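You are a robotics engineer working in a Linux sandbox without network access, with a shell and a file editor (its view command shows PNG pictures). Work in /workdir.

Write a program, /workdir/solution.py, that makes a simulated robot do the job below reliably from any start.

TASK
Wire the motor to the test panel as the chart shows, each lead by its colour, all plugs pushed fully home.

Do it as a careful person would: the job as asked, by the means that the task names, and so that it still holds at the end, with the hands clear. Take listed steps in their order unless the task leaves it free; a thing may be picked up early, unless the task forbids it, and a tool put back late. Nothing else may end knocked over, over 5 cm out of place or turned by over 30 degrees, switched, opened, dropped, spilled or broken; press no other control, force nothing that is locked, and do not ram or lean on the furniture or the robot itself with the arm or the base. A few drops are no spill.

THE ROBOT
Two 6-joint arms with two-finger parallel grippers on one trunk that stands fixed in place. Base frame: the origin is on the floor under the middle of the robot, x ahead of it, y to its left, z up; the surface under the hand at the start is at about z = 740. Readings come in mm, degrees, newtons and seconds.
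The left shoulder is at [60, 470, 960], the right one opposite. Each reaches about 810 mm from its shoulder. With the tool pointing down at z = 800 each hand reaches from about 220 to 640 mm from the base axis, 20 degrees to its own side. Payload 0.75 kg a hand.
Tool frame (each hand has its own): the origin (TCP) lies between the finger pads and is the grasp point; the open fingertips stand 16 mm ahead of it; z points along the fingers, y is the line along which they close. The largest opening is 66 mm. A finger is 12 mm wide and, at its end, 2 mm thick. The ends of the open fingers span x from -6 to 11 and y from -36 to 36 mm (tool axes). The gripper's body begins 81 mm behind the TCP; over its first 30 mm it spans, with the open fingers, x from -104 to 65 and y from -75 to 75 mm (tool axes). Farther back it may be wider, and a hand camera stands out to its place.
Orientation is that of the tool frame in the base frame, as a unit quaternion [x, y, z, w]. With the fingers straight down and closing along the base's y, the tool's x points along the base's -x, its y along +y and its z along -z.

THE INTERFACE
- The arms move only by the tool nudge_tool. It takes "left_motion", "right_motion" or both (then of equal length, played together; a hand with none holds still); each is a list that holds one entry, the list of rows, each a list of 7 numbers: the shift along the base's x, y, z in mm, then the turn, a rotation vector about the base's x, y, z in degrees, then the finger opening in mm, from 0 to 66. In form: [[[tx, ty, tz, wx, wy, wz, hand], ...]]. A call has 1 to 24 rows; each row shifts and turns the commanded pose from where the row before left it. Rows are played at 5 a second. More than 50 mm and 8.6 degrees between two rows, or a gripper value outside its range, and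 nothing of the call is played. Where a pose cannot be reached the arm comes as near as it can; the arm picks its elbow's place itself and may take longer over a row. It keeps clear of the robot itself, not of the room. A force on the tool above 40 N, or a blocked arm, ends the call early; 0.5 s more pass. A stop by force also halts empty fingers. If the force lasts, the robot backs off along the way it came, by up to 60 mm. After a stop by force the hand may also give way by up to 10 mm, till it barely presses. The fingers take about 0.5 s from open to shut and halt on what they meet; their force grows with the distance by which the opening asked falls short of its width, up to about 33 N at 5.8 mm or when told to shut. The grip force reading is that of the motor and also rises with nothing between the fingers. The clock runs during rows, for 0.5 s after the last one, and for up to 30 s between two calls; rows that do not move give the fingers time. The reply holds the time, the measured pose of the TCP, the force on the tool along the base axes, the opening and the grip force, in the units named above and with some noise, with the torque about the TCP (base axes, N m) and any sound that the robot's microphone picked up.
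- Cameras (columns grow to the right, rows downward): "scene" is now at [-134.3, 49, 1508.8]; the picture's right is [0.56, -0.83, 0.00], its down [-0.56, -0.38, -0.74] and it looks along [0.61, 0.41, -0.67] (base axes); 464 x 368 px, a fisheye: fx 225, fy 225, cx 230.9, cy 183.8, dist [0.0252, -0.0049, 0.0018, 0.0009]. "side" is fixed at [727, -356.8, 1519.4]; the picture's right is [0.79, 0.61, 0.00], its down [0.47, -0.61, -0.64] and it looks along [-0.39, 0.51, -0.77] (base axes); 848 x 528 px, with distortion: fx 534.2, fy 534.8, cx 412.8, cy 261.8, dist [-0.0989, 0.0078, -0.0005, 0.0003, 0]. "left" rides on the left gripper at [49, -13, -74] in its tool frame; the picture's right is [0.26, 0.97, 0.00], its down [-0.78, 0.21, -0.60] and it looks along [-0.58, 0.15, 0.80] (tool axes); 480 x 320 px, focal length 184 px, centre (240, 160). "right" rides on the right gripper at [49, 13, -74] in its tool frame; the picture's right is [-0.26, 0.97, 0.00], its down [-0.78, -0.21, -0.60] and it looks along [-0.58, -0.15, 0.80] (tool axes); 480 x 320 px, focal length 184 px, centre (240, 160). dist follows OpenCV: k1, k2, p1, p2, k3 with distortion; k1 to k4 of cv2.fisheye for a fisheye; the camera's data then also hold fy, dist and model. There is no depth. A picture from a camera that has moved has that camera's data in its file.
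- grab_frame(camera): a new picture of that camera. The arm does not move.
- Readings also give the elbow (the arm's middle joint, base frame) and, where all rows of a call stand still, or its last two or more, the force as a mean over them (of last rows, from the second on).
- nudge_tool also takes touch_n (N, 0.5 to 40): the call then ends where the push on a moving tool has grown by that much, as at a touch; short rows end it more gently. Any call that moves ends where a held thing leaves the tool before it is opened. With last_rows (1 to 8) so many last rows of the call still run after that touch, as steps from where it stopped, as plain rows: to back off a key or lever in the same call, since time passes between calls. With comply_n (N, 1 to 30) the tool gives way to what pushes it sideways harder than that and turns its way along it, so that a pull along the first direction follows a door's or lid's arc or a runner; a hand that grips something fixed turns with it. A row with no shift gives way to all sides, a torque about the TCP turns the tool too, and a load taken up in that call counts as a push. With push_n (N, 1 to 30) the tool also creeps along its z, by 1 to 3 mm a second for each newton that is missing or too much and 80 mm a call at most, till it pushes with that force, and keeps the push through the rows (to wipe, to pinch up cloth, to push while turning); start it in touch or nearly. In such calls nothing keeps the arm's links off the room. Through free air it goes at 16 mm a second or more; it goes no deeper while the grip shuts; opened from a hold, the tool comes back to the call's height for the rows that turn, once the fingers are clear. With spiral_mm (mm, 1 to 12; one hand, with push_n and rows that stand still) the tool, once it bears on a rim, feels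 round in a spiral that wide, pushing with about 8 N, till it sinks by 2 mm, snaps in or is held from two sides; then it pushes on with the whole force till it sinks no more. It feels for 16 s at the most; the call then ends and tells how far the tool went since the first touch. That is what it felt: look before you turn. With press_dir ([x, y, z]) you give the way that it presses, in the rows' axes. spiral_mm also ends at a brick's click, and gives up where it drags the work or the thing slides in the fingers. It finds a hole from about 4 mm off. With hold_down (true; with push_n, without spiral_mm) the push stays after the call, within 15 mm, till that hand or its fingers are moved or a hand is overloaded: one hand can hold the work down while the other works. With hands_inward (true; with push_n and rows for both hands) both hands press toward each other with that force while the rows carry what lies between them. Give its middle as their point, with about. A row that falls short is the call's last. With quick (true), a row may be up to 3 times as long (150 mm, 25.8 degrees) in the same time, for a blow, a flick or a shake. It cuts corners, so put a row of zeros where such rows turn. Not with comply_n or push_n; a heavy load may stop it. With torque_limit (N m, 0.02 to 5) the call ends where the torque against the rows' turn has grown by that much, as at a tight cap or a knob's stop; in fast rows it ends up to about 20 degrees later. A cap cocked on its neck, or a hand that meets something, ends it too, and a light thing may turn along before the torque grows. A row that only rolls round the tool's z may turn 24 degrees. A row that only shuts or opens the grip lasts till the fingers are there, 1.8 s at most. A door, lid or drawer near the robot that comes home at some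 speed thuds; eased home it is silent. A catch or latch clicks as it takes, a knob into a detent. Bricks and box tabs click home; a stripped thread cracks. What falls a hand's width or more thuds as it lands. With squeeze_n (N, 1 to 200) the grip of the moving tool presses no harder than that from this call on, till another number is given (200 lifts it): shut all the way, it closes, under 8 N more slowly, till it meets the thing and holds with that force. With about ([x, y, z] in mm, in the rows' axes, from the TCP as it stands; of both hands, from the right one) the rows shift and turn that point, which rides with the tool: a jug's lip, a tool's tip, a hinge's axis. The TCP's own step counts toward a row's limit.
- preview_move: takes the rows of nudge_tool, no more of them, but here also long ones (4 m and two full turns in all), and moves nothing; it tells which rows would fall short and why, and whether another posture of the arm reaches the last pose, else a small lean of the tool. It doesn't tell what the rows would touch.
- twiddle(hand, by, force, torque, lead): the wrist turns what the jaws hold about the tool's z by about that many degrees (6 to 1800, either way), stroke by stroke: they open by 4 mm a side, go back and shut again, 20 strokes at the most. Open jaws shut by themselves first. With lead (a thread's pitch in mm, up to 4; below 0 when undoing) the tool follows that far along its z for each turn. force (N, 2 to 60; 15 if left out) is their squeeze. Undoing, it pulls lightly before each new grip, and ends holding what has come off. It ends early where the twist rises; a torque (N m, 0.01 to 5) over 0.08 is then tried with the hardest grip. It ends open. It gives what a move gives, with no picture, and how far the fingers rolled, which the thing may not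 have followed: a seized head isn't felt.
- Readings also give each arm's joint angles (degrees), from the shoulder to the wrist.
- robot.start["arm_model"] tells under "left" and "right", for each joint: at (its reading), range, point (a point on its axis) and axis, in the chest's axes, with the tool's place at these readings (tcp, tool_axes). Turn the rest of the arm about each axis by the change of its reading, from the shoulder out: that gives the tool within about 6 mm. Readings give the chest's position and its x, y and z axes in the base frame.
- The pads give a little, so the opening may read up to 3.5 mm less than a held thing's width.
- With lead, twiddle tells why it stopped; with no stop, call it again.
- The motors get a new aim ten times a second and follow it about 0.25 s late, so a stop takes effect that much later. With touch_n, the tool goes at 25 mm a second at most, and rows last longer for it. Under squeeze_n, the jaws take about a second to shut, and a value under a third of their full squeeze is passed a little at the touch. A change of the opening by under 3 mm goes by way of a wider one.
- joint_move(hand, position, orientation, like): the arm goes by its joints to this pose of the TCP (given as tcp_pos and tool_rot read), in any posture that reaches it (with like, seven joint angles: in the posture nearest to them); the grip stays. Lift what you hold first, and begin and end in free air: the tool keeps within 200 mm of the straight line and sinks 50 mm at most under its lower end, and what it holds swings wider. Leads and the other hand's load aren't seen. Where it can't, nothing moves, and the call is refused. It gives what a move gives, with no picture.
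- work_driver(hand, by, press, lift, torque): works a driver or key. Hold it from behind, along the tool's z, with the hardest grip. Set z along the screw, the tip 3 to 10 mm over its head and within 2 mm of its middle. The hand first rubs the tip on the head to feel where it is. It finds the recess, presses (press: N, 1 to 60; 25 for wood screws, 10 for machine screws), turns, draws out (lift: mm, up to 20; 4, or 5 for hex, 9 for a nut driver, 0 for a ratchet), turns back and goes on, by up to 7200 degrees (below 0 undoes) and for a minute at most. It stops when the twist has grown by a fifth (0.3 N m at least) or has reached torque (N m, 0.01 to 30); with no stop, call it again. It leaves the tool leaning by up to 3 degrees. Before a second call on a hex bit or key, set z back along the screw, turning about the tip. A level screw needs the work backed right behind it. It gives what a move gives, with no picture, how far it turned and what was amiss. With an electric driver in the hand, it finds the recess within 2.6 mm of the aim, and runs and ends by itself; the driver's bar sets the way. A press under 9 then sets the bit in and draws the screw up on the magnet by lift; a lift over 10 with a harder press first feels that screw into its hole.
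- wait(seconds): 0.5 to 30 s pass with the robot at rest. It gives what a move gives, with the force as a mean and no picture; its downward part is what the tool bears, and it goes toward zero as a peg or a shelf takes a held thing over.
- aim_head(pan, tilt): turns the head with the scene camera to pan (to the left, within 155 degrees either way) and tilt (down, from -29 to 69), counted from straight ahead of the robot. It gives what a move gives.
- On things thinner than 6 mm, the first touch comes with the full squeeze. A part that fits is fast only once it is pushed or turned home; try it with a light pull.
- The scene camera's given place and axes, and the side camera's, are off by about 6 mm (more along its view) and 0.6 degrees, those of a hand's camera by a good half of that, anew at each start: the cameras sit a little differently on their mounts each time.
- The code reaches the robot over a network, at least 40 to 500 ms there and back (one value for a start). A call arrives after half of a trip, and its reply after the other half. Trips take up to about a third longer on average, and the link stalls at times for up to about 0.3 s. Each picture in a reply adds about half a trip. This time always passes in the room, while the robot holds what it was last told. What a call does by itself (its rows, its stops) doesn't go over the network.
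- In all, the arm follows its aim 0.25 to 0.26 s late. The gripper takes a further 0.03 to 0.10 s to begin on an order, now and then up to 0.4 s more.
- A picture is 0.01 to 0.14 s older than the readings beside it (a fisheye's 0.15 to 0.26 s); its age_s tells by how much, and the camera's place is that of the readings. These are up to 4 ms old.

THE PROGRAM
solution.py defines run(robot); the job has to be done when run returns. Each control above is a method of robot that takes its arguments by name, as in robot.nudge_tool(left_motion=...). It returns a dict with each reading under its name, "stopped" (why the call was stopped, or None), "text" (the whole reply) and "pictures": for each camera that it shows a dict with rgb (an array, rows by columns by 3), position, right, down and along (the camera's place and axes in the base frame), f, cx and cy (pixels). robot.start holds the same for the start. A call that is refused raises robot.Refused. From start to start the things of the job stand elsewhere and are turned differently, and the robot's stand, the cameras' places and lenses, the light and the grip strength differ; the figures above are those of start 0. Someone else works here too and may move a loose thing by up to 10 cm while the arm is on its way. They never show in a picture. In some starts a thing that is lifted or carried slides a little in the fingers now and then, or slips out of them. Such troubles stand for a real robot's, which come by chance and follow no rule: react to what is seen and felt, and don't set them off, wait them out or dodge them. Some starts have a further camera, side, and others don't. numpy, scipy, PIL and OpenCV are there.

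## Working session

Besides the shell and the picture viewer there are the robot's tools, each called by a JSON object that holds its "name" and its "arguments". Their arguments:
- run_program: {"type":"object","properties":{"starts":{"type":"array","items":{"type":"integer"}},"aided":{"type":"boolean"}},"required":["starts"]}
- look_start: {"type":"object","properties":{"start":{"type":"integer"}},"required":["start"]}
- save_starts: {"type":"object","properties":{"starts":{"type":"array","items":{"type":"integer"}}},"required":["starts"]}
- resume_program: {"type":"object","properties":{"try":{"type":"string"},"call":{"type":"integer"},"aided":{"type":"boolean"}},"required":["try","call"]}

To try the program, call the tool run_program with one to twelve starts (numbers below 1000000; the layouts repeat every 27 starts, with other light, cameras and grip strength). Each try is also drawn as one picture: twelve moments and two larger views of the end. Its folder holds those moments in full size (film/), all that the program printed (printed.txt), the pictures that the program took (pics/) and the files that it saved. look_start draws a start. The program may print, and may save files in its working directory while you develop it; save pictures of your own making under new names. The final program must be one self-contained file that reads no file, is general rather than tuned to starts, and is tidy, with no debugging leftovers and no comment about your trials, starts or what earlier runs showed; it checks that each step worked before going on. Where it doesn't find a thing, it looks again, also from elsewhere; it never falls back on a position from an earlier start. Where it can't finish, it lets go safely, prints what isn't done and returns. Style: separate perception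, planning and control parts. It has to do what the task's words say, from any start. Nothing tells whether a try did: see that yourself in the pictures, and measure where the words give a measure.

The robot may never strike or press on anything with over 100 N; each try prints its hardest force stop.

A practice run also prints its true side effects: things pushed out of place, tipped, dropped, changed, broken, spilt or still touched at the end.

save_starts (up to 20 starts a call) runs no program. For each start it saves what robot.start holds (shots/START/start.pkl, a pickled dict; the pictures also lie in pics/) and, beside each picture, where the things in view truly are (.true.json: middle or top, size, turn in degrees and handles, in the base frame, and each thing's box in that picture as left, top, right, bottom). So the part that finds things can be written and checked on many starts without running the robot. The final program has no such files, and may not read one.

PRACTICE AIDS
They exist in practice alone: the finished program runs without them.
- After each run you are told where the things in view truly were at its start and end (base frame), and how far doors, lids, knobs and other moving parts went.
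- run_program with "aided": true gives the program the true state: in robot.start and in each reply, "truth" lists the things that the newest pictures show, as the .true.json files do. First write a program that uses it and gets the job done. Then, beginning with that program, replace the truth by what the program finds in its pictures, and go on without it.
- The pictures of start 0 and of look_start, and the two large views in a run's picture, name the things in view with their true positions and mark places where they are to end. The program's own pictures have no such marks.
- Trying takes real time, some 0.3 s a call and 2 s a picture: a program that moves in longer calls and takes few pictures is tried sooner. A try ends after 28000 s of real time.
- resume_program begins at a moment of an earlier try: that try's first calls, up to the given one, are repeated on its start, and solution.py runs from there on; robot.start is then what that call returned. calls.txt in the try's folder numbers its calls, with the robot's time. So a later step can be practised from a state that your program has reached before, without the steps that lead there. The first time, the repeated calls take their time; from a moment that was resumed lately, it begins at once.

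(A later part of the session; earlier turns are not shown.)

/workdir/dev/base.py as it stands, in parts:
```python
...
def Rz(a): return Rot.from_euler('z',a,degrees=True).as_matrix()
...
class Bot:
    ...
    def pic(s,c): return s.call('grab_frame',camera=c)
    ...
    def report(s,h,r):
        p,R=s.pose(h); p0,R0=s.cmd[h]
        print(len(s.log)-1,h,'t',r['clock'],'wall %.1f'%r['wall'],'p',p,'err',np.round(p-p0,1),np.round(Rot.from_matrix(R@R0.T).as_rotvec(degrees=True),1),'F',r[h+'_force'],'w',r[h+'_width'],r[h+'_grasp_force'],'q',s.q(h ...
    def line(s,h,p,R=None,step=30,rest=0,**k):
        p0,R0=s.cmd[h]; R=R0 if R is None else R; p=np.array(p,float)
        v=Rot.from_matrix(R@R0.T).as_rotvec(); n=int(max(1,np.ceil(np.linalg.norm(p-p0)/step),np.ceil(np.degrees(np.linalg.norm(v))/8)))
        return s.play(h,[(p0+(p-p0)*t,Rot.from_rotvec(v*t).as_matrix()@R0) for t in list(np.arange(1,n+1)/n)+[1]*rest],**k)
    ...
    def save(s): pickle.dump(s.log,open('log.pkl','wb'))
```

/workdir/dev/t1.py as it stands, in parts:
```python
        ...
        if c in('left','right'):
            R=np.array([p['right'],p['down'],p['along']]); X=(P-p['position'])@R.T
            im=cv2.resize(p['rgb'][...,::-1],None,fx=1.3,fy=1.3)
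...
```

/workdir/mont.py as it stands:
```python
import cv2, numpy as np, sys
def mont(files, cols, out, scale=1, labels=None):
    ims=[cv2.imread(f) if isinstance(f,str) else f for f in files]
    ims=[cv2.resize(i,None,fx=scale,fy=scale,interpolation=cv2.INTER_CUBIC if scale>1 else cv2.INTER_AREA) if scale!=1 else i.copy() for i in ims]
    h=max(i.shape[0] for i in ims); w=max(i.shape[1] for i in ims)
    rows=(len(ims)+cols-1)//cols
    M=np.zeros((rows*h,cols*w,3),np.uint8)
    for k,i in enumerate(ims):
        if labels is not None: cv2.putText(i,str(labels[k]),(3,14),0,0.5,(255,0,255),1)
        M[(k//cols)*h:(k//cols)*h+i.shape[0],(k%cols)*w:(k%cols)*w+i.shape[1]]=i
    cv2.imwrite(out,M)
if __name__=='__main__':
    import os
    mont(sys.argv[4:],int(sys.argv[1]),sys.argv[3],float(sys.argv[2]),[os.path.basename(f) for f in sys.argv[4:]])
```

{"name": "run_program", "arguments": {"starts": [0], "aided": true}}

```text
start 0: the program ran to its end; ended at 47 s after 35 calls; force stops 0; side effects: test red lead a is still touched; picture: runs/006_start0/film.png
truly, at the start (base frame, mm): red test lead middle [364.0, 362.0, 743.0]; red plug middle [401.0, 448.0, 746.0], turned 142.0 degrees; red plug middle [436.0, 421.0, 746.0], turned -32.0 degrees; yellow test lead middle [261.0, 289.0, 742.0]; yellow plug middle [269.0, 426.0, 746.0], turned 167.0 degrees; yellow plug middle [312.0, 417.0, 746.0], turned -12.0 degrees; blue test lead middle [400.0, 63.0, 743.0]; blue plug middle [420.0, 184.0, 746.0], turned -19.0 degrees; blue plug middle [461.0, 169.0, 746.0], turned -22.0 degrees; green test lead middle [422.0, -7.0, 744.0]; green plug middle [391.0, -81.0, 746.0], turned -34.0 degrees; green plug middle [432.0, -93.0, 746.0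], turned -6.0 degrees; black test lead middle [250.0, 5.0, 742.0]; black plug middle [282.0, -123.0, 746.0], turned -156.0 degrees; black plug middle [323.0, -105.0, 746.0], turned -156.0 degrees; rewound motor middle [537.0, -132.0, 785.0], turned -96.0 degrees
truly, at the end (base frame, mm): red test lead middle [531.0, 389.0, 852.0]; red plug middle [498.0, 403.0, 862.0], turned -31.0 degrees; red plug middle [454.0, 409.0, 759.0], turned -108.0 degrees; yellow test lead middle [261.0, 289.0, 742.0]; yellow plug middle [269.0, 426.0, 746.0], turned 167.0 degrees; yellow plug middle [312.0, 417.0, 746.0], turned -12.0 degrees; blue test lead middle [400.0, 63.0, 743.0]; blue plug middle [420.0, 184.0, 746.0], turned -19.0 degrees; blue plug middle [461.0, 169.0, 746.0], turned -22.0 degrees; green test lead middle [422.0, -7.0, 744.0]; green plug middle [391.0, -81.0, 746.0], turned -34.0 degrees; green plug middle [432.0, -93.0, 746.0], turned -6.0 degrees; black test lead middle [250.0, 5.0, 742.0]; black plug middle [282.0, -123.0, 746.0], turned -156.0 degrees; black plug middle [323.0, -105.0, 746.0], turned -156.0 degrees; rewound motor middle [537.0, -132.0, 785.0], turned -96.0 degrees
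5 p [390.1 438.7 767.9] err [-5.1  2.1  4. ] [-0.1  1.6  0.9] F [-4.3, 3.0, 3.4] w 30.0 0.1 q [ 27.5  26.  133.2 -72.   41.1 -34.3]  []
16 left t 31.1 wall 0.5 p [390.1 438.8 764.7] err [-5.1  2.2  3.8] [-0.1  1.6  0.9] F [-4.2, 1.5, 5.3] w 30.0 0.0 q [ 27.5  26.6 133.2 -72.7  40.9 -33.5]  []
17 left t 31.9 wall 0.4 p [389.9 438.7 761.8] err [-5.3  2.1  3.9] [-0.1  1.6  1. ] F [-3.1, 1.9, 3.1] w 30.0 0.0 q [ 27.5  27.2 133.1 -73.3  40.7 -32.7]  []
18 left t 32.8 wall 0.5 p [390.2 438.6 759. ] err [-5.   2.   4.1] [-0.2  1.6  0.7] F [-4.7, 1.7, 2.9] w 30.0 0.1 q [ 27.5  27.8 133.  -73.9  40.5 -32.1]  []
19 left t 33.6 wall 0.5 p [390.3 438.4 756.2] err [-4.9  1.8  4.3] [-0.1  1.6  0.6] F [-4.7, 1.4, 3.0] w 30.0 0.0 q [ 27.5  28.4 132.8 -74.4  40.4 -31.4]  []
20 left t 34.4 wall 1.1 p [390.3 438.5 753.6] err [-4.9  1.9  4.7] [-0.1  1.4  0.8] F [-4.1, 2.2, 3.5] w 30.0 0.1 q [ 27.5  29.  132.8 -75.1  40.3 -30.4]  []
21 left t 35.2 wall 0.5 p [389.9 438.7 750.9] err [-5.3  2.1  5. ] [-0.1  1.6  0.9] F [-3.3, 2.2, 5.3] w 30.0 0.0 q [ 27.5  29.5 132.7 -75.4  40.2 -30. ]  []
22 left t 35.9 wall 0.5 p [390.7 438.4 749.9] err [-4.5  1.8  7. ] [-0.3  1.1  1.4] F [-8.9, 1.8, 14.1] w 29.0 0.1 q [ 27.5  29.8 132.6 -75.7  40.2 -28.9]  []
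25 left t 36.9 wall 0.5 p [390.5 438.5 750.1] err [-4.7  1.9  3.2] [-0.2  1.3  1.2] F [-6.4, 0.9, 9.7] w 29.5 0.0 q [ 27.6  29.8 132.5 -75.5  40.3 -29.3]  []
26 left t 38.3 wall 1.0 p [391.  437.6 750.1] err [-4.2  1.   3.2] [-0.1  1.5  0.6] F [-2.7, 1.6, 4.6] w 10.4 33.6 q [ 27.6  29.8 132.4 -75.4  40.2 -30.1]  []
28 left t 40.0 wall 1.7 p [391.4 436.3 782.9] err [-3.8 -0.3 -4. ] [-0.2  2.3  0.6] F [4.4, -2.8, -4.6] w 10.4 33.3 q [ 27.6  23.  132.9 -67.8  42.  -40. ]  []
30 left t 41.7 wall 1.8 p [388.6 437.7 841.2] err [-6.6  1.1 -5.7] [0.1 2.7 0.5] F [0.3, 0.2, -5.7] w 10.4 33.6 q [ 27.6  11.6 132.9 -57.3  47.4 -55. ]  []
33 left t 46.8 wall 6.8 p [479.4 411.1 856.5] err [-0.6  1.1  6.5] [-0.9 -0.5 -0.5] F [3.3, 2.0, 1.5] w 10.4 32.7 q [  -4.1   13.7  134.4  114.5   29.3 -140.9]  []
[{'name': 'red test lead', 'centre': [531.0, 389.0, 852.0], 'corners': [[576.0, 374.0, 857.0], [472.0, 403.0, 776.0], [472.0, 403.0, 776.0], [576.0, 374.0, 862.0]], 'top_z': 912.0}, {'name': 'red plug', 'centre': [498.0, 403.0, 862.0], 'size': [12.0, 12.0, 56.0], 'yaw': -31.0, 'tilt': 4, 'foot_top_z': [833.0, 890.0]}, {'name': 'red plug', 'centre': [454.0, 409.0, 759.0], 'size': [12.0, 12.0, 56.0], 'yaw': -108.0, 'tilt': 49, 'foot_top_z': [736.0, 782.0]}]
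```

```bash
cd /workdir; head -24 runs/006_start0/printed.txt | cut -c1-200; python3 mont.py 3 1.25 tmp/a.png $(ls runs/006_start0/pics/0*.png | grep -v -e side -e scene -e 000_);python3 - <<'E'
import glob,cv2
from mont import mont
mont([cv2.imread(f)[20:300,380:720] for f in sorted(glob.glob('runs/006_start0/pics/*side.png'))[1:]],3,'tmp/b.png',1.8)
E
```

```text
1 left t 4.5 wall 2.1 p [392.4 434.1 851.3] err [-0.6 -3.2  5.3] [-0.5  0.7  1. ] F [1.5, -1.3, 3.7] w 30.0 0.1 q [ 28.1  10.1 132.5 -57.3  48.2 -54.3]  []
3 left t 5.7 wall 0.7 p [393.1 434.6 803.1] err [ 0.1 -2.7  7.1] [-0.3  0.8  0.7] F [1.7, -1.5, 1.7] w 30.0 0.0 q [ 28.1  19.2 133.2 -65.8  43.5 -42.5]  []
5 left t 8.6 wall 1.3 p [390.9 437.7 798.2] err [-2.1  0.4  2.2] [-0.1  1.5  0.6] F [-0.5, -0.4, 0.8] w 30.0 0.1 q [ 27.6  19.9 133.6 -66.3  43.  -42.4]  []
   off [-2.06201476  0.36676669  7.24142224]
6 left t 11.4 wall 1.3 p [392.8 437.7 790.8] err [-2.2  0.7  2.1] [-0.   1.6  0.4] F [-1.2, 0.6, 0.5] w 30.0 0.0 q [ 27.4  21.5 133.2 -67.6  42.5 -40.9]  []
   off [-0.16201476  0.36676669 -0.15857776]
7 left t 14.2 wall 2.0 p [393.6 436.8 789.9] err [-1.6  0.2  1. ] [-0.2  1.7  0.4] F [1.7, -1.3, -0.2] w 30.0 0.2 q [ 27.5  21.7 132.9 -67.5  42.4 -41.1]  []
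   off [ 0.63798524 -0.53323331 -1.05857776]
8 left t 16.9 wall 1.4 p [391.6 438.2 789.5] err [-4.6  1.6  0.6] [-0.   2.   0.4] F [0.1, -0.3, -0.8] w 30.0 0.0 q [ 27.4  21.7 133.1 -67.3  42.4 -41.4]  []
   off [-2.36201476  0.86676669 -1.45857776]
9 left t 19.8 wall 2.1 p [393.4 436.6 790. ] err [-3.8  0.   1.1] [-0.3  1.7  0.3] F [1.2, -0.1, -1.2] w 30.0 0.1 q [ 27.5  21.7 133.  -67.5  42.3 -41.1]  []
   off [-1.56201476 -0.73323331 -0.95857776]
10 left t 22.5 wall 1.3 p [394.  437.7 790.1] err [-3.2  0.1  1.2] [-0.1  1.9  0.5] F [-0.3, 0.6, -0.9] w 30.0 0.1 q [ 27.3  21.7 132.9 -67.3  42.4 -41.5]  []
   off [-0.96201476 -0.63323331 -0.85857776]
11 left t 25.3 wall 2.0 p [393.9 435.1 790. ] err [-3.3 -0.5  1.1] [-0.2  1.5  0.5] F [-2.6, 1.2, 0.8] w 30.0 0.0 q [ 27.8  21.9 132.8 -67.5  42.6 -40.6]  []
   off [-1.06201476 -1.23323331 -0.95857776]
12 left t 28.1 wall 1.4 p [390.3 437.8 788.6] err [-4.9  1.2 -0.3] [0.  2.1 0.6] F [0.0, -0.2, -2.3] w 30.0 0.0 q [ 27.5  21.8 133.3 -67.2  42.4 -41.1]  []
   off [-2.66201476  0.46676669 -2.35857776]
14 left t 29.6 wall 0.7 p [390.5 438.6 770.7] err [-4.7  2.   3.8] [-0.2  1.5  0.9] F [-3.4, 1.6, 3.5] w 30.0 0.1 q [ 27.5  25.4 133.2 -71.5  41.2 -35. ]  []
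15 left t 30.4 wall 0.5 p [390.1 438.7 767.9] err [-5.1  2.1  4. ] [-0.1  1.6  0.9] F [-4.3, 3.0, 3.4] w 30.0 0.1 q [ 27.5  26.  133.2 -72.   41.1 -34.3]  []
16 left t 31.1 wall 0.5 p [390.1 438.8 764.7] err [-5.1  2.2  3.8] [-0.1  1.6  0.9] F [-4.2, 1.5, 5.3] w 30.0 0.0 q [ 27.5  26.6 133.2 -72.7  40.9 -33.5]  []
17 left t 31.9 wall 0.4 p [389.9 438.7 761.8] err [-5.3  2.1  3.9] [-0.1  1.6  1. ] F [-3.1, 1.9, 3.1] w 30.0 0.0 q [ 27.5  27.2 133.1 -73.3  40.7 -32.7]  []
18 left t 32.8 wall 0.5 p [390.2 438.6 759. ] err [-5.   2.   4.1] [-0.2  1.6  0.7] F [-4.7, 1.7, 2.9] w 30.0 0.1 q [ 27.5  27.8 133.  -73.9  40.5 -32.1]  []
19 left t 33.6 wall 0.5 p [390.3 438.4 756.2] err [-4.9  1.8  4.3] [-0.1  1.6  0.6] F [-4.7, 1.4, 3.0] w 30.0 0.0 q [ 27.5  28.4 132.8 -74.4  40.4 -31.4]  []
```

View /workdir/tmp/a.png

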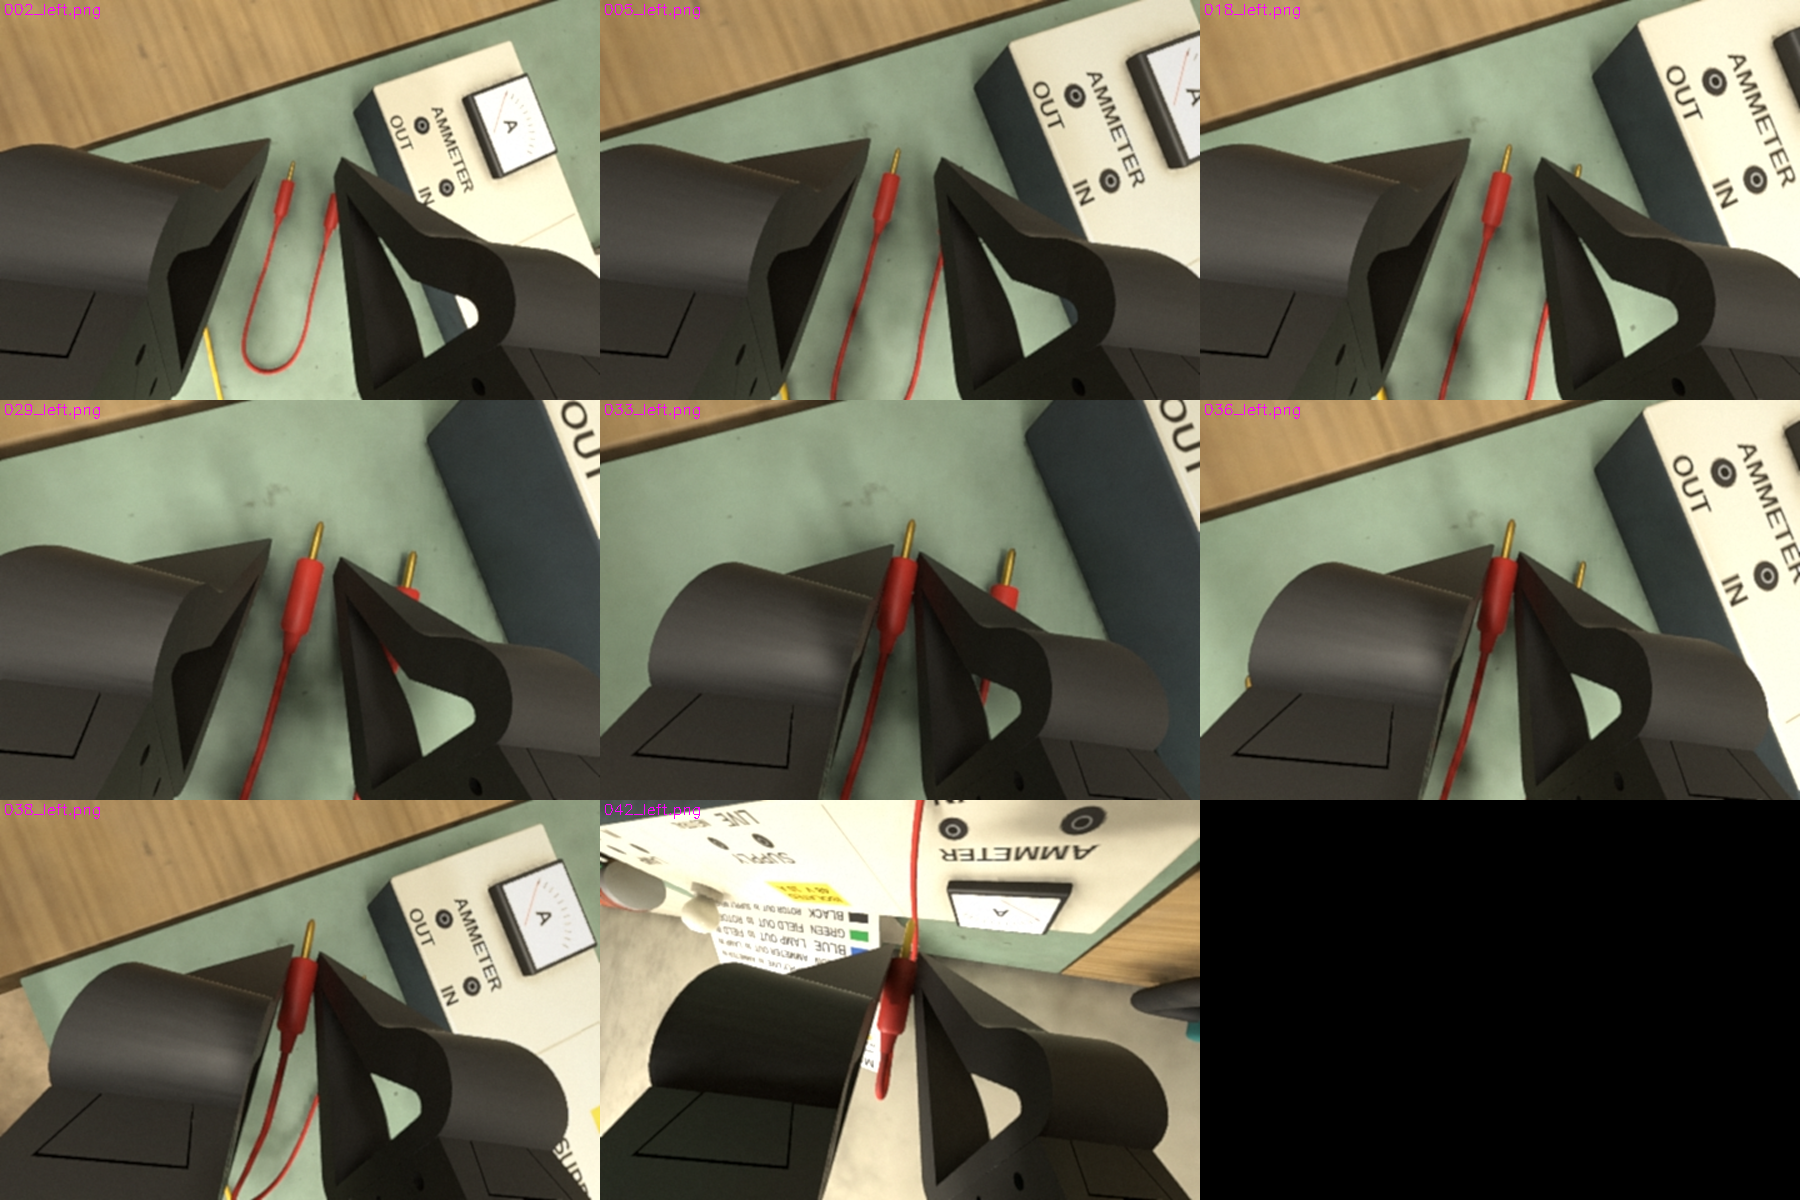

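View /workdir/tmp/b.png

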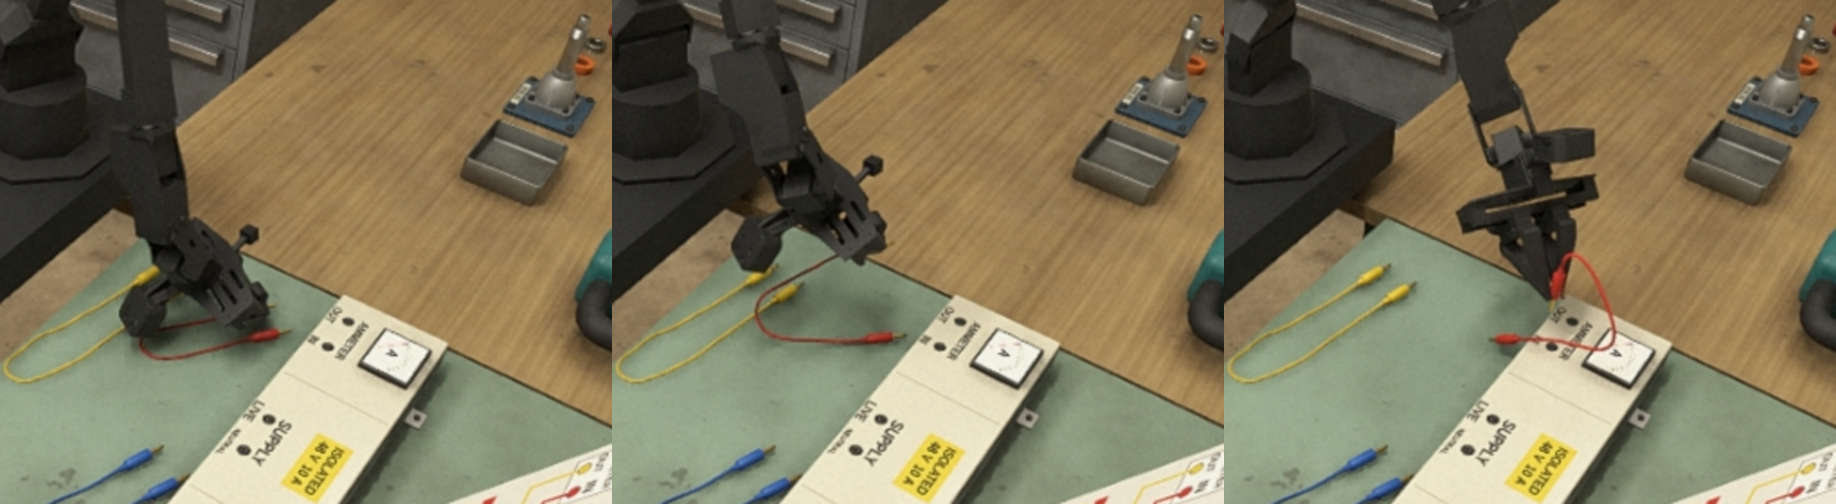

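```bash
cd /workdir; cat > dev/t2.py <<'E'
exec(open('/workdir/dev/an.py').read())
from scipy.optimize import least_squares
from scipy.ndimage import map_coordinates
import sys; sys.path.insert(0,'.')
from mont import mont
s=pickle.load(open('shots/0/start.pkl','rb')); c=s['pictures']['side']
K=np.array([[c['f'],0,c['cx']],[0,c['fy'],c['cy']],[0,0,1]]); R=np.array([c['right'],c['down'],c['along']])
def bp(uv,z):
    n=cv2.undistortPoints(np.array(uv,float).reshape(-1,1,2)/2,K,np.array(c['dist'],float))[:,0]
    d=np.c_[n,np.ones(len(n))]@R; return c['position']+d*((z-c['position'][2])/d[:,2])[:,None]
print(bp([(1147,397),(1124,425),(1058,506),(1031,540),(953,634),(919,676),(1142,369),(1256,419),(1002,793),(864,701)],780)); print(bp([(997,809)],740))
print(bp([(826,767),(786,806),(736,853),(690,896),(826,729),(873,767),(688,949),(642,902)],785))
print(bp([(1042,382),(1060,411),(705,734),(731,773),(571,700),(620,709)],746))
# orthos of hand pictures
log=pickle.load(open('runs/005_start0/log.pkl','rb'))
ims=[]
for i,z,x0,y0 in((8,780,620,480),(10,780,620,330),(12,780,620,500),(33,785,620,-20),(31,780,620,160)):
    p=list(log[i][2]['pictures'].values())[0]; Rr=np.array([p['right'],p['down'],p['along']])
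    X,Y=np.meshgrid(x0-np.arange(0,170,.333),y0-np.arange(0,300,.333),indexing='ij')
    P=(np.dstack([X,Y,X*0+z])-p['position'])@Rr.T
    im=cv2.remap(p['rgb'][...,::-1].copy(),(P[...,0]/P[...,2]*184+239.5).astype('f4'),(P[...,1]/P[...,2]*184+159.5).astype('f4'),cv2.INTER_CUBIC)
    for k in range(0,300,20): cv2.putText(im,str(y0-k),(k*3,505),0,.35,(255,0,255)); cv2.line(im,(k*3,480),(k*3,510),(255,0,255))
    for k in range(0,170,20): cv2.putText(im,str(x0-k),(0,k*3+10),0,.35,(255,0,255)); cv2.line(im,(0,k*3),(30,k*3),(255,0,255))
    ims.append(im)
mont(ims,2,'tmp/a.png')
E
python3 dev/t2.py
```

```text
[[507.47 462.8  780.  ]
 [507.32 412.   780.  ]
 [507.54 279.3  780.  ]
 [508.22 229.28 780.  ]
 [507.94 102.43 780.  ]
 [508.49  51.57 780.  ]
 [484.33 498.06 780.  ]
 [609.57 502.64 780.  ]
 [616.37   4.6  780.  ]
 [486.9    5.88 780.  ]]
[[614.49  10.14 740.  ]]
[[ 499.69  -60.34  785.  ]
 [ 495.67 -103.59  785.  ]
 [ 490.13 -154.06  785.  ]
 [ 485.26 -198.23  785.  ]
 [ 479.93  -34.59  785.  ]
 [ 527.9   -38.73  785.  ]
 [ 509.05 -227.01  785.  ]
 [ 461.65 -222.3   785.  ]]
[[ 397.17  451.6   746.  ]
 [ 434.35  424.5   746.  ]
 [ 391.67  -81.3   746.  ]
 [ 431.14  -94.84  746.  ]
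 [ 281.94 -126.43  746.  ]
 [ 320.46 -107.22  746.  ]]
```

View /workdir/tmp/a.png

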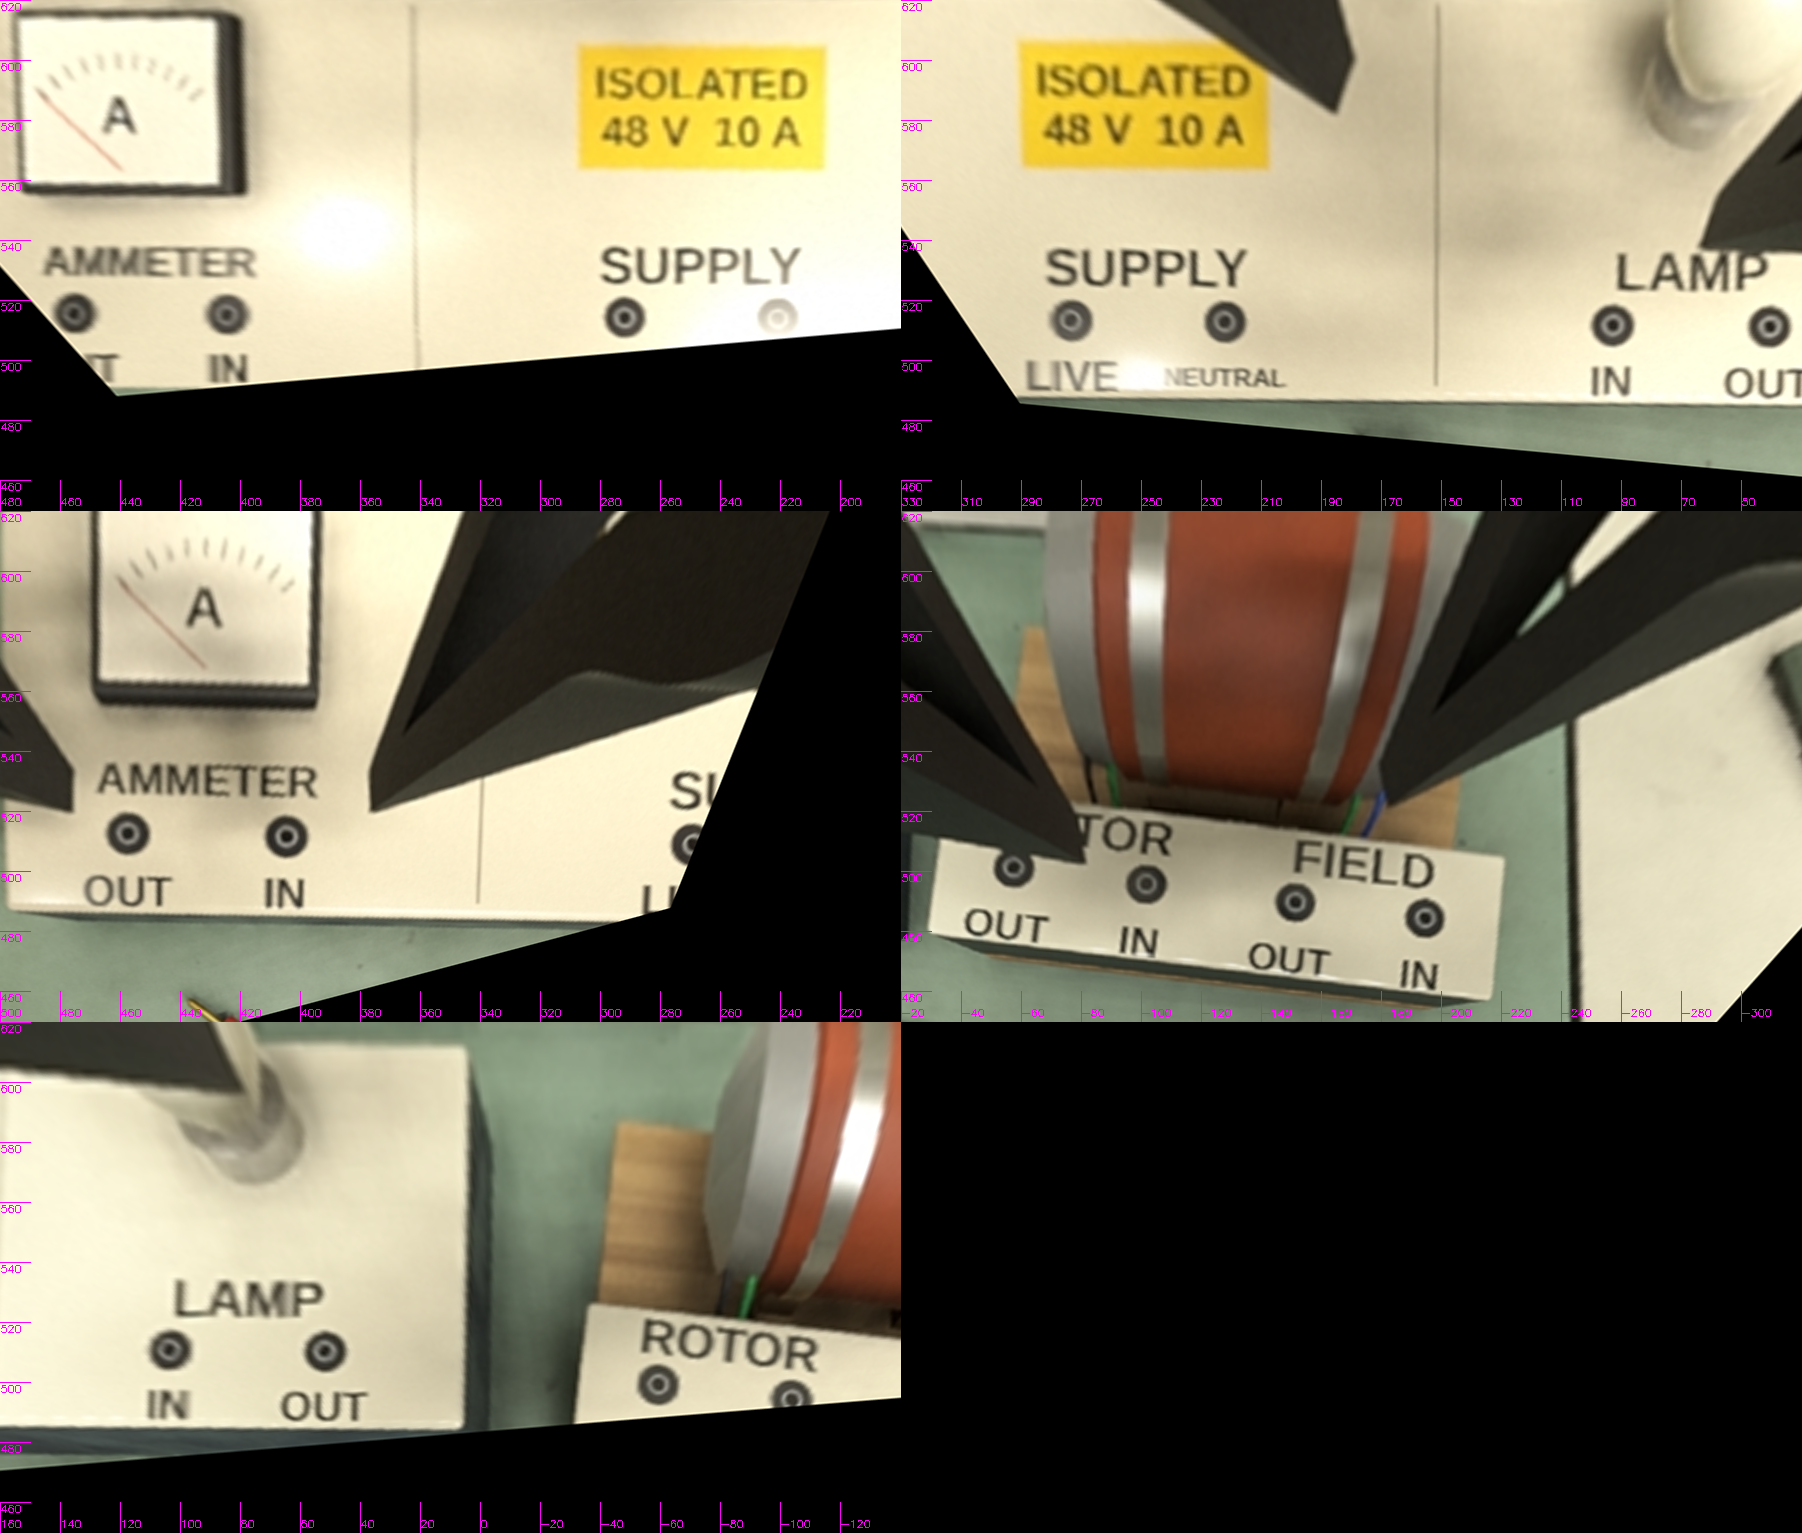

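```bash
cd /workdir; cat > dev/ba.py <<'E'
exec(open('/workdir/dev/an.py').read())
from scipy.optimize import least_squares
from scipy.ndimage import map_coordinates
import sys; sys.path.insert(0,'.')
from mont import mont
V=[]
for run,ids in (('003_start0',[2,4,7,9,11,13,15,17]),('005_start0',[6,8,10,12,14,16,18,20,31,33,35,37,39,41]),('006_start0',[2,4,29,31])):
    log=pickle.load(open(f'runs/{run}/log.pkl','rb'))
    for i in ids:
        h,p=list(log[i][2]['pictures'].items())[0]
        g=p['rgb'].astype('f4').mean(2)
        dark=(cv2.GaussianBlur(p['rgb'].max(2),(0,0),1)<0)
        V.append(dict(h=h,g=g,rgb=p['rgb'],R=np.array([p['right'],p['down'],p['along']]),p=p['position'],x=np.zeros(6),q=np.delete(log[i-1][2][h+'_joint angles'],2),w=log[i-1][2][h+'_width'],id=(run[:3],i)))
names='px py pyaw PL PD PH pf s0 s1 s2 s3 s4 s5 mx my myaw MD MH mf m0 m1 r'.split()
g0=np.array([511,250,0,490,125,44,24,204,154,25,-25,-147,-197, 492.5,-127,-6,48,45,22,69,25,6.5])
def model(g):
    G=dict(zip(names,g)); P=[];T=[];K=[]
    def box(x,y,yaw,L,D,H,f,S):
        R=Rz(yaw); o=np.array([x,y,740+H]); c=np.array([[-f,L/2,0],[-f,-L/2,0],[D-f,-L/2,0],[D-f,L/2,0]])
        for i,n in enumerate((40,8,20,8)):
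            a,b=c[i],c[(i+1)%4]
            for t in (np.arange(n)+.5)/n: P.append(o+R@(a+(b-a)*t)); T.append(R@(b-a)/np.linalg.norm(b-a)); K.append(0)
        if L>300:
            for t in (np.arange(40)+.5)/40: P.append(o+R@(c[0]+(c[1]-c[0])*t)-[0,0,H]); T.append(R@[0,1,0]); K.append(2)
        for s in S:
            for a in np.arange(16)*np.pi/8: P.append(o+R@[G['r']*np.cos(a),s+G['r']*np.sin(a),0]); T.append(R@[np.sin(a),-np.cos(a),0]); K.append(1)
    box(G['px'],G['py'],G['pyaw'],G['PL'],G['PD'],G['PH'],G['pf'],g[7:13])
    box(G['mx'],G['my'],G['myaw'],190,G['MD'],G['MH'],G['mf'],[G['m0'],G['m1'],-G['m1'],-G['m0']])
    return np.array(P),np.array(T),np.array(K)
def proj(v,x,P):
    X=(P-v['p']-x[:3])@(v['R']@Rot.from_rotvec(x[3:],degrees=True).as_matrix().T).T
    return X[:,:2]/np.maximum(X[:,2:],1)*184+[239.5,159.5]
def meas(v,M,rng):
    P,T,K=M; u=proj(v,v['x'],P); t=proj(v,v['x'],P+T*.1)-u; t/=np.linalg.norm(t,axis=1)[:,None]+1e-9; n=np.c_[t[:,1],-t[:,0]]
    s=np.arange(-rng-1,rng+1.01,.25); U=u[:,None]+n[:,None]*s[:,None]
    pr=map_coordinates(v['g'],[U[...,1],U[...,0]],order=3,mode='nearest'); d=pr[:,8:]-pr[:,:-8]; j=d.argmax(1)
    ok=(d.max(1)>25)&(j>0)&(j<d.shape[1]-1)&(u[:,0]>3)&(u[:,0]<476)&(u[:,1]>3)&(u[:,1]<316)
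    j=np.clip(j,1,d.shape[1]-2); i=np.arange(len(j)); a,b,c=d[i,j-1],d[i,j],d[i,j+1]
    off=s[4:-4][j]+.25*.5*(a-c)/(a-2*b+c-1e-9)
    v['m']=(np.where(ok)[0],(u+n*off[:,None])[ok],n[ok])
def res(v,x,M):
    i,u,n=v['m']; return np.r_[((proj(v,x,M[0][i])-u)*n).sum(1)/0.3,x/[5,5,5,2,2,2]]
g=g0.copy(); M=model(g)
for v in V:
    best=None
    for dx in(-2,-1,0,1,2):
      for dy in(-2,-1,0,1,2):
        v['x']=np.array([0,0,0,dx*1.2,dy*1.2,0.])
        for rng in(4,2):
            meas(v,M,rng); v['x']=least_squares(lambda x:res(v,x,M),v['x'],loss='cauchy',f_scale=rng,max_nfev=6).x
        sc=np.exp(-res(v,v['x'],M)**2/8).sum()
        if best is None or sc>best[0]: best=(sc,v['x'])
    v['x']=best[1]
for rng in(3,2,1.5):
    for v in V: meas(v,M,rng)
    cache={}
    def F(z):
        k=z[:len(g)].tobytes()
        if k not in cache: cache[k]=model(z[:len(g)])
        return np.concatenate([res(v,z[len(g)+6*i:len(g)+6*i+6],cache[k]) for i,v in enumerate(V)])
    z=least_squares(F,np.r_[g,np.concatenate([v['x'] for v in V])],loss='cauchy',f_scale=1.5,max_nfev=12).x
    g=z[:len(g)]; M=model(g)
    for i,v in enumerate(V): v['x']=z[len(g)+6*i:len(g)+6*i+6]
    print(dict(zip(names,g.round(2).tolist())))
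ims=[]
for v in V:
    r=res(v,v['x'],M); print(v['id'],v['h'],v['q'],v['x'],len(r),np.median(np.abs(r))*.3)
    im=v['rgb'][...,::-1].copy()
    for u in proj(v,v['x'],M[0]):
        if 0<=u[0]<479 and 0<=u[1]<319: im[int(u[1]+.5),int(u[0]+.5)]=(255,0,255)
    ims.append(im)
mont(ims,4,'tmp/a.png')
E
time python3 dev/ba.py
```

```text
{'px': 511.31, 'py': 249.93, 'pyaw': -0.09, 'PL': 488.26, 'PD': 126.35, 'PH': 43.55, 'pf': 24.79, 's0': 204.69, 's1': 154.53, 's2': 24.46, 's3': -25.24, 's4': -148.01, 's5': -198.79, 'mx': 493.37, 'my': -126.55, 'myaw': -6.15, 'MD': 48.64, 'MH': 44.03, 'mf': 24.19, 'm0': 69.29, 'm1': 25.1, 'r': 6.48}
{'px': 510.85, 'py': 249.35, 'pyaw': -0.05, 'PL': 490.13, 'PD': 128.15, 'PH': 42.62, 'pf': 25.12, 's0': 206.43, 's1': 156.15, 's2': 25.31, 's3': -24.88, 's4': -149.9, 's5': -200.45, 'mx': 493.16, 'my': -127.89, 'myaw': -6.15, 'MD': 49.53, 'MH': 43.57, 'mf': 25.3, 'm0': 69.13, 'm1': 25.1, 'r': 6.52}
{'px': 510.85, 'py': 249.29, 'pyaw': -0.05, 'PL': 490.06, 'PD': 128.41, 'PH': 42.62, 'pf': 25.12, 's0': 206.42, 's1': 156.14, 's2': 25.37, 's3': -24.84, 's4': -150.1, 's5': -200.44, 'mx': 493.17, 'my': -127.91, 'myaw': -6.18, 'MD': 49.62, 'MH': 43.56, 'mf': 25.37, 'm0': 69.15, 'm1': 25.1, 'r': 6.53}
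('003', 2) left [ 9.2 23.4 94.5  5.4 95.7  8.1] [12.75  1.65  2.02 -0.37  3.7   0.56] 86 0.1324111276455706
('003', 4) right [ 36.4  41.9  62.6  20.7 103.4  36.6] [-0.71  3.08 -1.12 -1.92 -0.48  0.2 ] 126 0.08987319212300819
('003', 7) left [  7.4  16.5 109.7   0.7  55.3   6.8] [ 9.37 -0.55 -0.32 -0.03  3.33  1.17] 84 0.1646225513401856
('003', 9) left [28.6 22.4 98.   0.5 59.4 28.5] [ 2.6  -9.63  7.44  0.28  2.45  0.82] 64 0.074404858149206
('003', 11) left [ 44.1  17.7 131.8  69.6 -36.6 -36.3] [ 8.69 -0.45 -0.01 -1.87  3.06 -0.14] 94 0.20197163973637594
('003', 13) right [41.7 38.5 73.4  0.5 70.1 41.4] [-3.24  1.39 -1.4  -0.98 -1.12  0.79] 99 0.14053919714983387
('003', 15) right [ 57.6  52.7  46.1 -12.5  66.2  41.2] [-0.91  0.93  1.89 -0.13 -0.29  0.64] 180 0.14494573948988004
('003', 17) right [ 58.6  29.5 109.1 -83.8  44.7 124.2] [-5.86 -8.11 -0.05  0.86  0.8   3.27] 90 0.129256162958653
('005', 6) left [  8.6  52.6  33.1   3.6 113.9   9.7] [12.84  2.5  -1.49 -0.3   4.29  0.19] 100 0.1765096860372727
('005', 8) left [24.5 53.3 31.4  0.5 96.9 14.6] [ 4.3   2.78 -1.27  0.16  2.13  0.34] 80 0.08998816152966699
('005', 10) left [36.8 52.6 41.  -0.9 83.7 16.7] [ 4.09  3.18 -1.6   0.46  1.54  0.58] 141 0.17518017149158738
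('005', 12) left [ 6.  30.5 89.7  0.7 61.6  5.5] [ 6.78  0.75 -1.77 -0.38  2.48  0.91] 84 0.12052557129144176
('005', 14) left [24.3 36.3 76.7  0.5 67.1 14.1] [ 7.18  1.21 -1.05  0.26  2.63  0.79] 134 0.1073814573060419
('005', 16) left [40.3 44.1 63.  -1.2 63.7 10.9] [ 5.5  -5.37  4.91  0.89  2.41  0.83] 55 0.08088362008558499
('005', 18) left [ 39.   30.9 103.1  58.3   1.6 -35.9] [ 5.57 -2.07 -1.36 -1.35  2.24 -0.4 ] 101 0.18433486385759856
('005', 20) left [ 12.4  21.5 119.6  90.5  27.  -95. ] [-3.17  7.06  1.7  -2.74 -2.96 -0.27] 133 0.3709938102706971
('005', 31) right [46.8 49.2 41.6 -8.5 71.6 28.3] [-2.57  1.6  -2.25 -0.73 -1.54  0.27] 142 0.14059878618098037
('005', 33) right [37.8 49.1 52.8  0.4 79.9 27.5] [-3.39  2.46 -1.84 -1.63 -1.37  0.36] 153 0.1550444971943914
('005', 35) right [ 54.8  57.5  40.2 -13.5  56.2  29.3] [-2.43  1.32 -0.22 -0.28 -0.75  0.58] 181 0.1686127341466712
('005', 37) right [  47.1   28.2  111.1 -102.7   20.   121.5] [-9.4  -3.3   0.99 -0.33  1.46  2.14] 133 0.15530895187387397
('005', 39) right [ 60.6  49.9  65.5 -56.1  36.1  78.6] [-5.28 -2.53 -2.08 -0.2  -0.95  1.37] 61 0.13382782164290868
('005', 41) right [45.5 37.4 67.7  0.7 76.3 25.3] [-0.41 -0.17  1.   -0.67 -0.64  0.69] 146 0.1289604924665418
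('006', 2) left [ 28.1  10.1 132.5 -57.3  48.2 -54.3] [ -1.42 -16.99   5.9    1.05   0.3    2.3 ] 34 0.07060753258728147
('006', 4) left [ 28.1  19.2 133.2 -65.8  43.5 -42.5] [-3.18  3.12  3.77  1.1  -1.21  2.  ] 40 0.11301464700362696
('006', 29) left [ 27.6  23.  132.9 -67.8  42.  -40. ] [-5.35 -2.27  1.49  1.28 -2.24  1.86] 33 0.09142329583426202
('006', 31) left [ 27.6  11.6 132.9 -57.3  47.4 -55. ] [ -0.72 -16.99   4.53   1.36   0.32   2.39] 30 0.038653439106897815
real	0m20.215s
user	0m23.407s
sys	0m0.183s
```

```bash
cd /workdir; cat > dev/e4.py <<'E'
def show(r,c='red'): print('   ',[(t['centre'],t['tilt']) for t in r['truth'] if c+' plug'==t['name']])
def extra(r): print('   ',{k:v for k,v in r.items() if not k.startswith(('left_','right_','chest','head','left joints','right joints')) and k not in('text','truth','pictures','clock','wall')})
def run(robot):
    b=Bot(robot)
    try:
        h='left'; b.w[h]=0
        b.line(h,b.cmd[h][0]+[13,2.5,-30],step=8,rest=1); show(b.pic(h))
        b.line(h,b.cmd[h][0]+[0,0,-14],step=5,rest=1); show(b.pic(h)); b.pic('side')
        r=b.line(h,b.cmd[h][0]+[0,0,-12],step=1.5,touch_n=3); extra(r); show(b.pic(h))
        r=b.line(h,b.cmd[h][0],rest=2,push_n=15,spiral_mm=5,press_dir=[0,0,-1]); extra(r); show(b.pic(h)); b.pic('side')
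    finally: b.save()
E
cat dev/base.py dev/e4.py > solution.py; cat > v.sh <<'E'
#!/bin/bash
# v.sh: montage of the newest run's hand pictures (crop) and side pictures
d=$(ls -d runs/* | tail -1)
python3 - $d "$@" <<'P'
import glob,cv2,sys,os
from mont import mont
d=sys.argv[1]
F=[f for f in sorted(glob.glob(d+'/pics/*.png')) if '000_' not in f]
H=[f for f in F if 'left' in f or 'right' in f]; S=[f for f in F if 'side' in f]
ims=[cv2.resize(cv2.imread(f)[20:220,140:340],None,fx=2,fy=2,interpolation=cv2.INTER_CUBIC) for f in H]
x,y,w=map(int,sys.argv[2:5]) if len(sys.argv)>4 else (420,60,260)
ims+=[cv2.resize(cv2.imread(f)[y:y+w,x:x+w],(400,400),interpolation=cv2.INTER_CUBIC) for f in S]
mont(ims,4,'tmp/a.png',1,[os.path.basename(f) for f in H+S])
P
E
chmod +x v.sh
```

```text
(no output)
```

{"name": "resume_program", "arguments": {"try": "runs/006_start0", "call": 35, "aided": true}}

```text
start 0: the program ran to its end; ended at 70 s after 10 calls; force stops 0; side effects: test red lead a is still touched; test red lead is still touched; picture: runs/007_start0/film.png
truly, at the start (base frame, mm): red test lead middle [364.0, 362.0, 743.0]; red plug middle [401.0, 448.0, 746.0], turned 142.0 degrees; red plug middle [436.0, 421.0, 746.0], turned -32.0 degrees; yellow test lead middle [261.0, 289.0, 742.0]; yellow plug middle [269.0, 426.0, 746.0], turned 167.0 degrees; yellow plug middle [312.0, 417.0, 746.0], turned -12.0 degrees; blue test lead middle [400.0, 63.0, 743.0]; blue plug middle [420.0, 184.0, 746.0], turned -19.0 degrees; blue plug middle [461.0, 169.0, 746.0], turned -22.0 degrees; green test lead middle [422.0, -7.0, 744.0]; green plug middle [391.0, -81.0, 746.0], turned -34.0 degrees; green plug middle [432.0, -93.0, 746.0],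 turned -6.0 degrees; black test lead middle [250.0, 5.0, 742.0]; black plug middle [282.0, -123.0, 746.0], turned -156.0 degrees; black plug middle [323.0, -105.0, 746.0], turned -156.0 degrees; rewound motor middle [537.0, -132.0, 785.0], turned -96.0 degrees
truly, at the end (base frame, mm): red test lead middle [539.0, 404.0, 819.0]; red plug middle [508.0, 407.0, 804.0], turned -30.0 degrees; red plug middle [445.0, 391.0, 768.0], turned -64.0 degrees; yellow test lead middle [261.0, 289.0, 742.0]; yellow plug middle [269.0, 426.0, 746.0], turned 167.0 degrees; yellow plug middle [312.0, 417.0, 746.0], turned -12.0 degrees; blue test lead middle [400.0, 63.0, 743.0]; blue plug middle [420.0, 184.0, 746.0], turned -19.0 degrees; blue plug middle [461.0, 169.0, 746.0], turned -22.0 degrees; green test lead middle [422.0, -7.0, 744.0]; green plug middle [391.0, -81.0, 746.0], turned -34.0 degrees; green plug middle [432.0, -93.0, 746.0], turned -6.0 degrees; black test lead middle [250.0, 5.0, 742.0]; black plug middle [282.0, -123.0, 746.0], turned -156.0 degrees; black plug middle [323.0, -105.0, 746.0], turned -156.0 degrees; rewound motor middle [537.0, -132.0, 785.0], turned -96.0 degrees
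1 left t 48.8 wall 4.2 p [486.8 411.9 821.4] err [-5.5 -1.9 -4.5] [0.2 1.  0.1] F [-6.2, -1.4, 3.7] w 10.3 33.0 q [  -4.    21.   132.4  121.3   31.  -148.8]  []
    [([507.0, 404.0, 827.0], 4), ([451.0, 398.0, 759.0], 48)]
3 left t 50.2 wall 3.3 p [486.7 411.8 808.4] err [-5.6 -2.  -3.5] [0.2 0.9 0. ] F [-4.8, 0.0, 4.0] w 10.3 32.9 q [  -4.    23.6  132.3  124.7   32.4 -152.8]  []
    [([507.0, 405.0, 814.0], 4), ([452.0, 395.0, 759.0], 48)]
6 left t 52.1 wall 3.6 p [488.3 413.2 805. ] err [-4.  -0.6  5.1] [-0.2  0.8  0.4] F [1.4, 0.6, -1.2] w 10.4 33.1 q [  -4.3   24.4  132.1  125.6   33.1 -153.5] stopped in row 5 (left hand): the force on the tool changed by as much as was asked; the commanded pose now lies on the row's line, as far along as the tool got []
    {'stopped': "stopped in row 5 (left hand): the force on the tool changed by as much as was asked; the commanded pose now lies on the row's line, as far along as the tool got", 'stopped in row 5 (left hand)': "the force on the tool changed by as much as was asked; the commanded pose now lies on the row's line, as far along as the tool got"}
    [([509.0, 406.0, 811.0], 4), ([451.0, 392.0, 760.0], 48)]
8 left t 70.2 wall 47.8 p [487.6 413.3 796.6] err [-0.7  0.1 -8.4] [-0.2 -1.9 -1.5] F [-8.4, 5.2, 18.6] w 10.3 33.5 q [  -5.1   26.9  132.2  127.7   36.8 -158.7]  []
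    {'stopped': None, 'the left tool went since the first touch': [-1.4, 0.8, -0.7]}
    [([508.0, 407.0, 804.0], 7), ([445.0, 391.0, 768.0], 60)]
```

```bash
cd /workdir; ./v.sh
```

```text
(no output)
```

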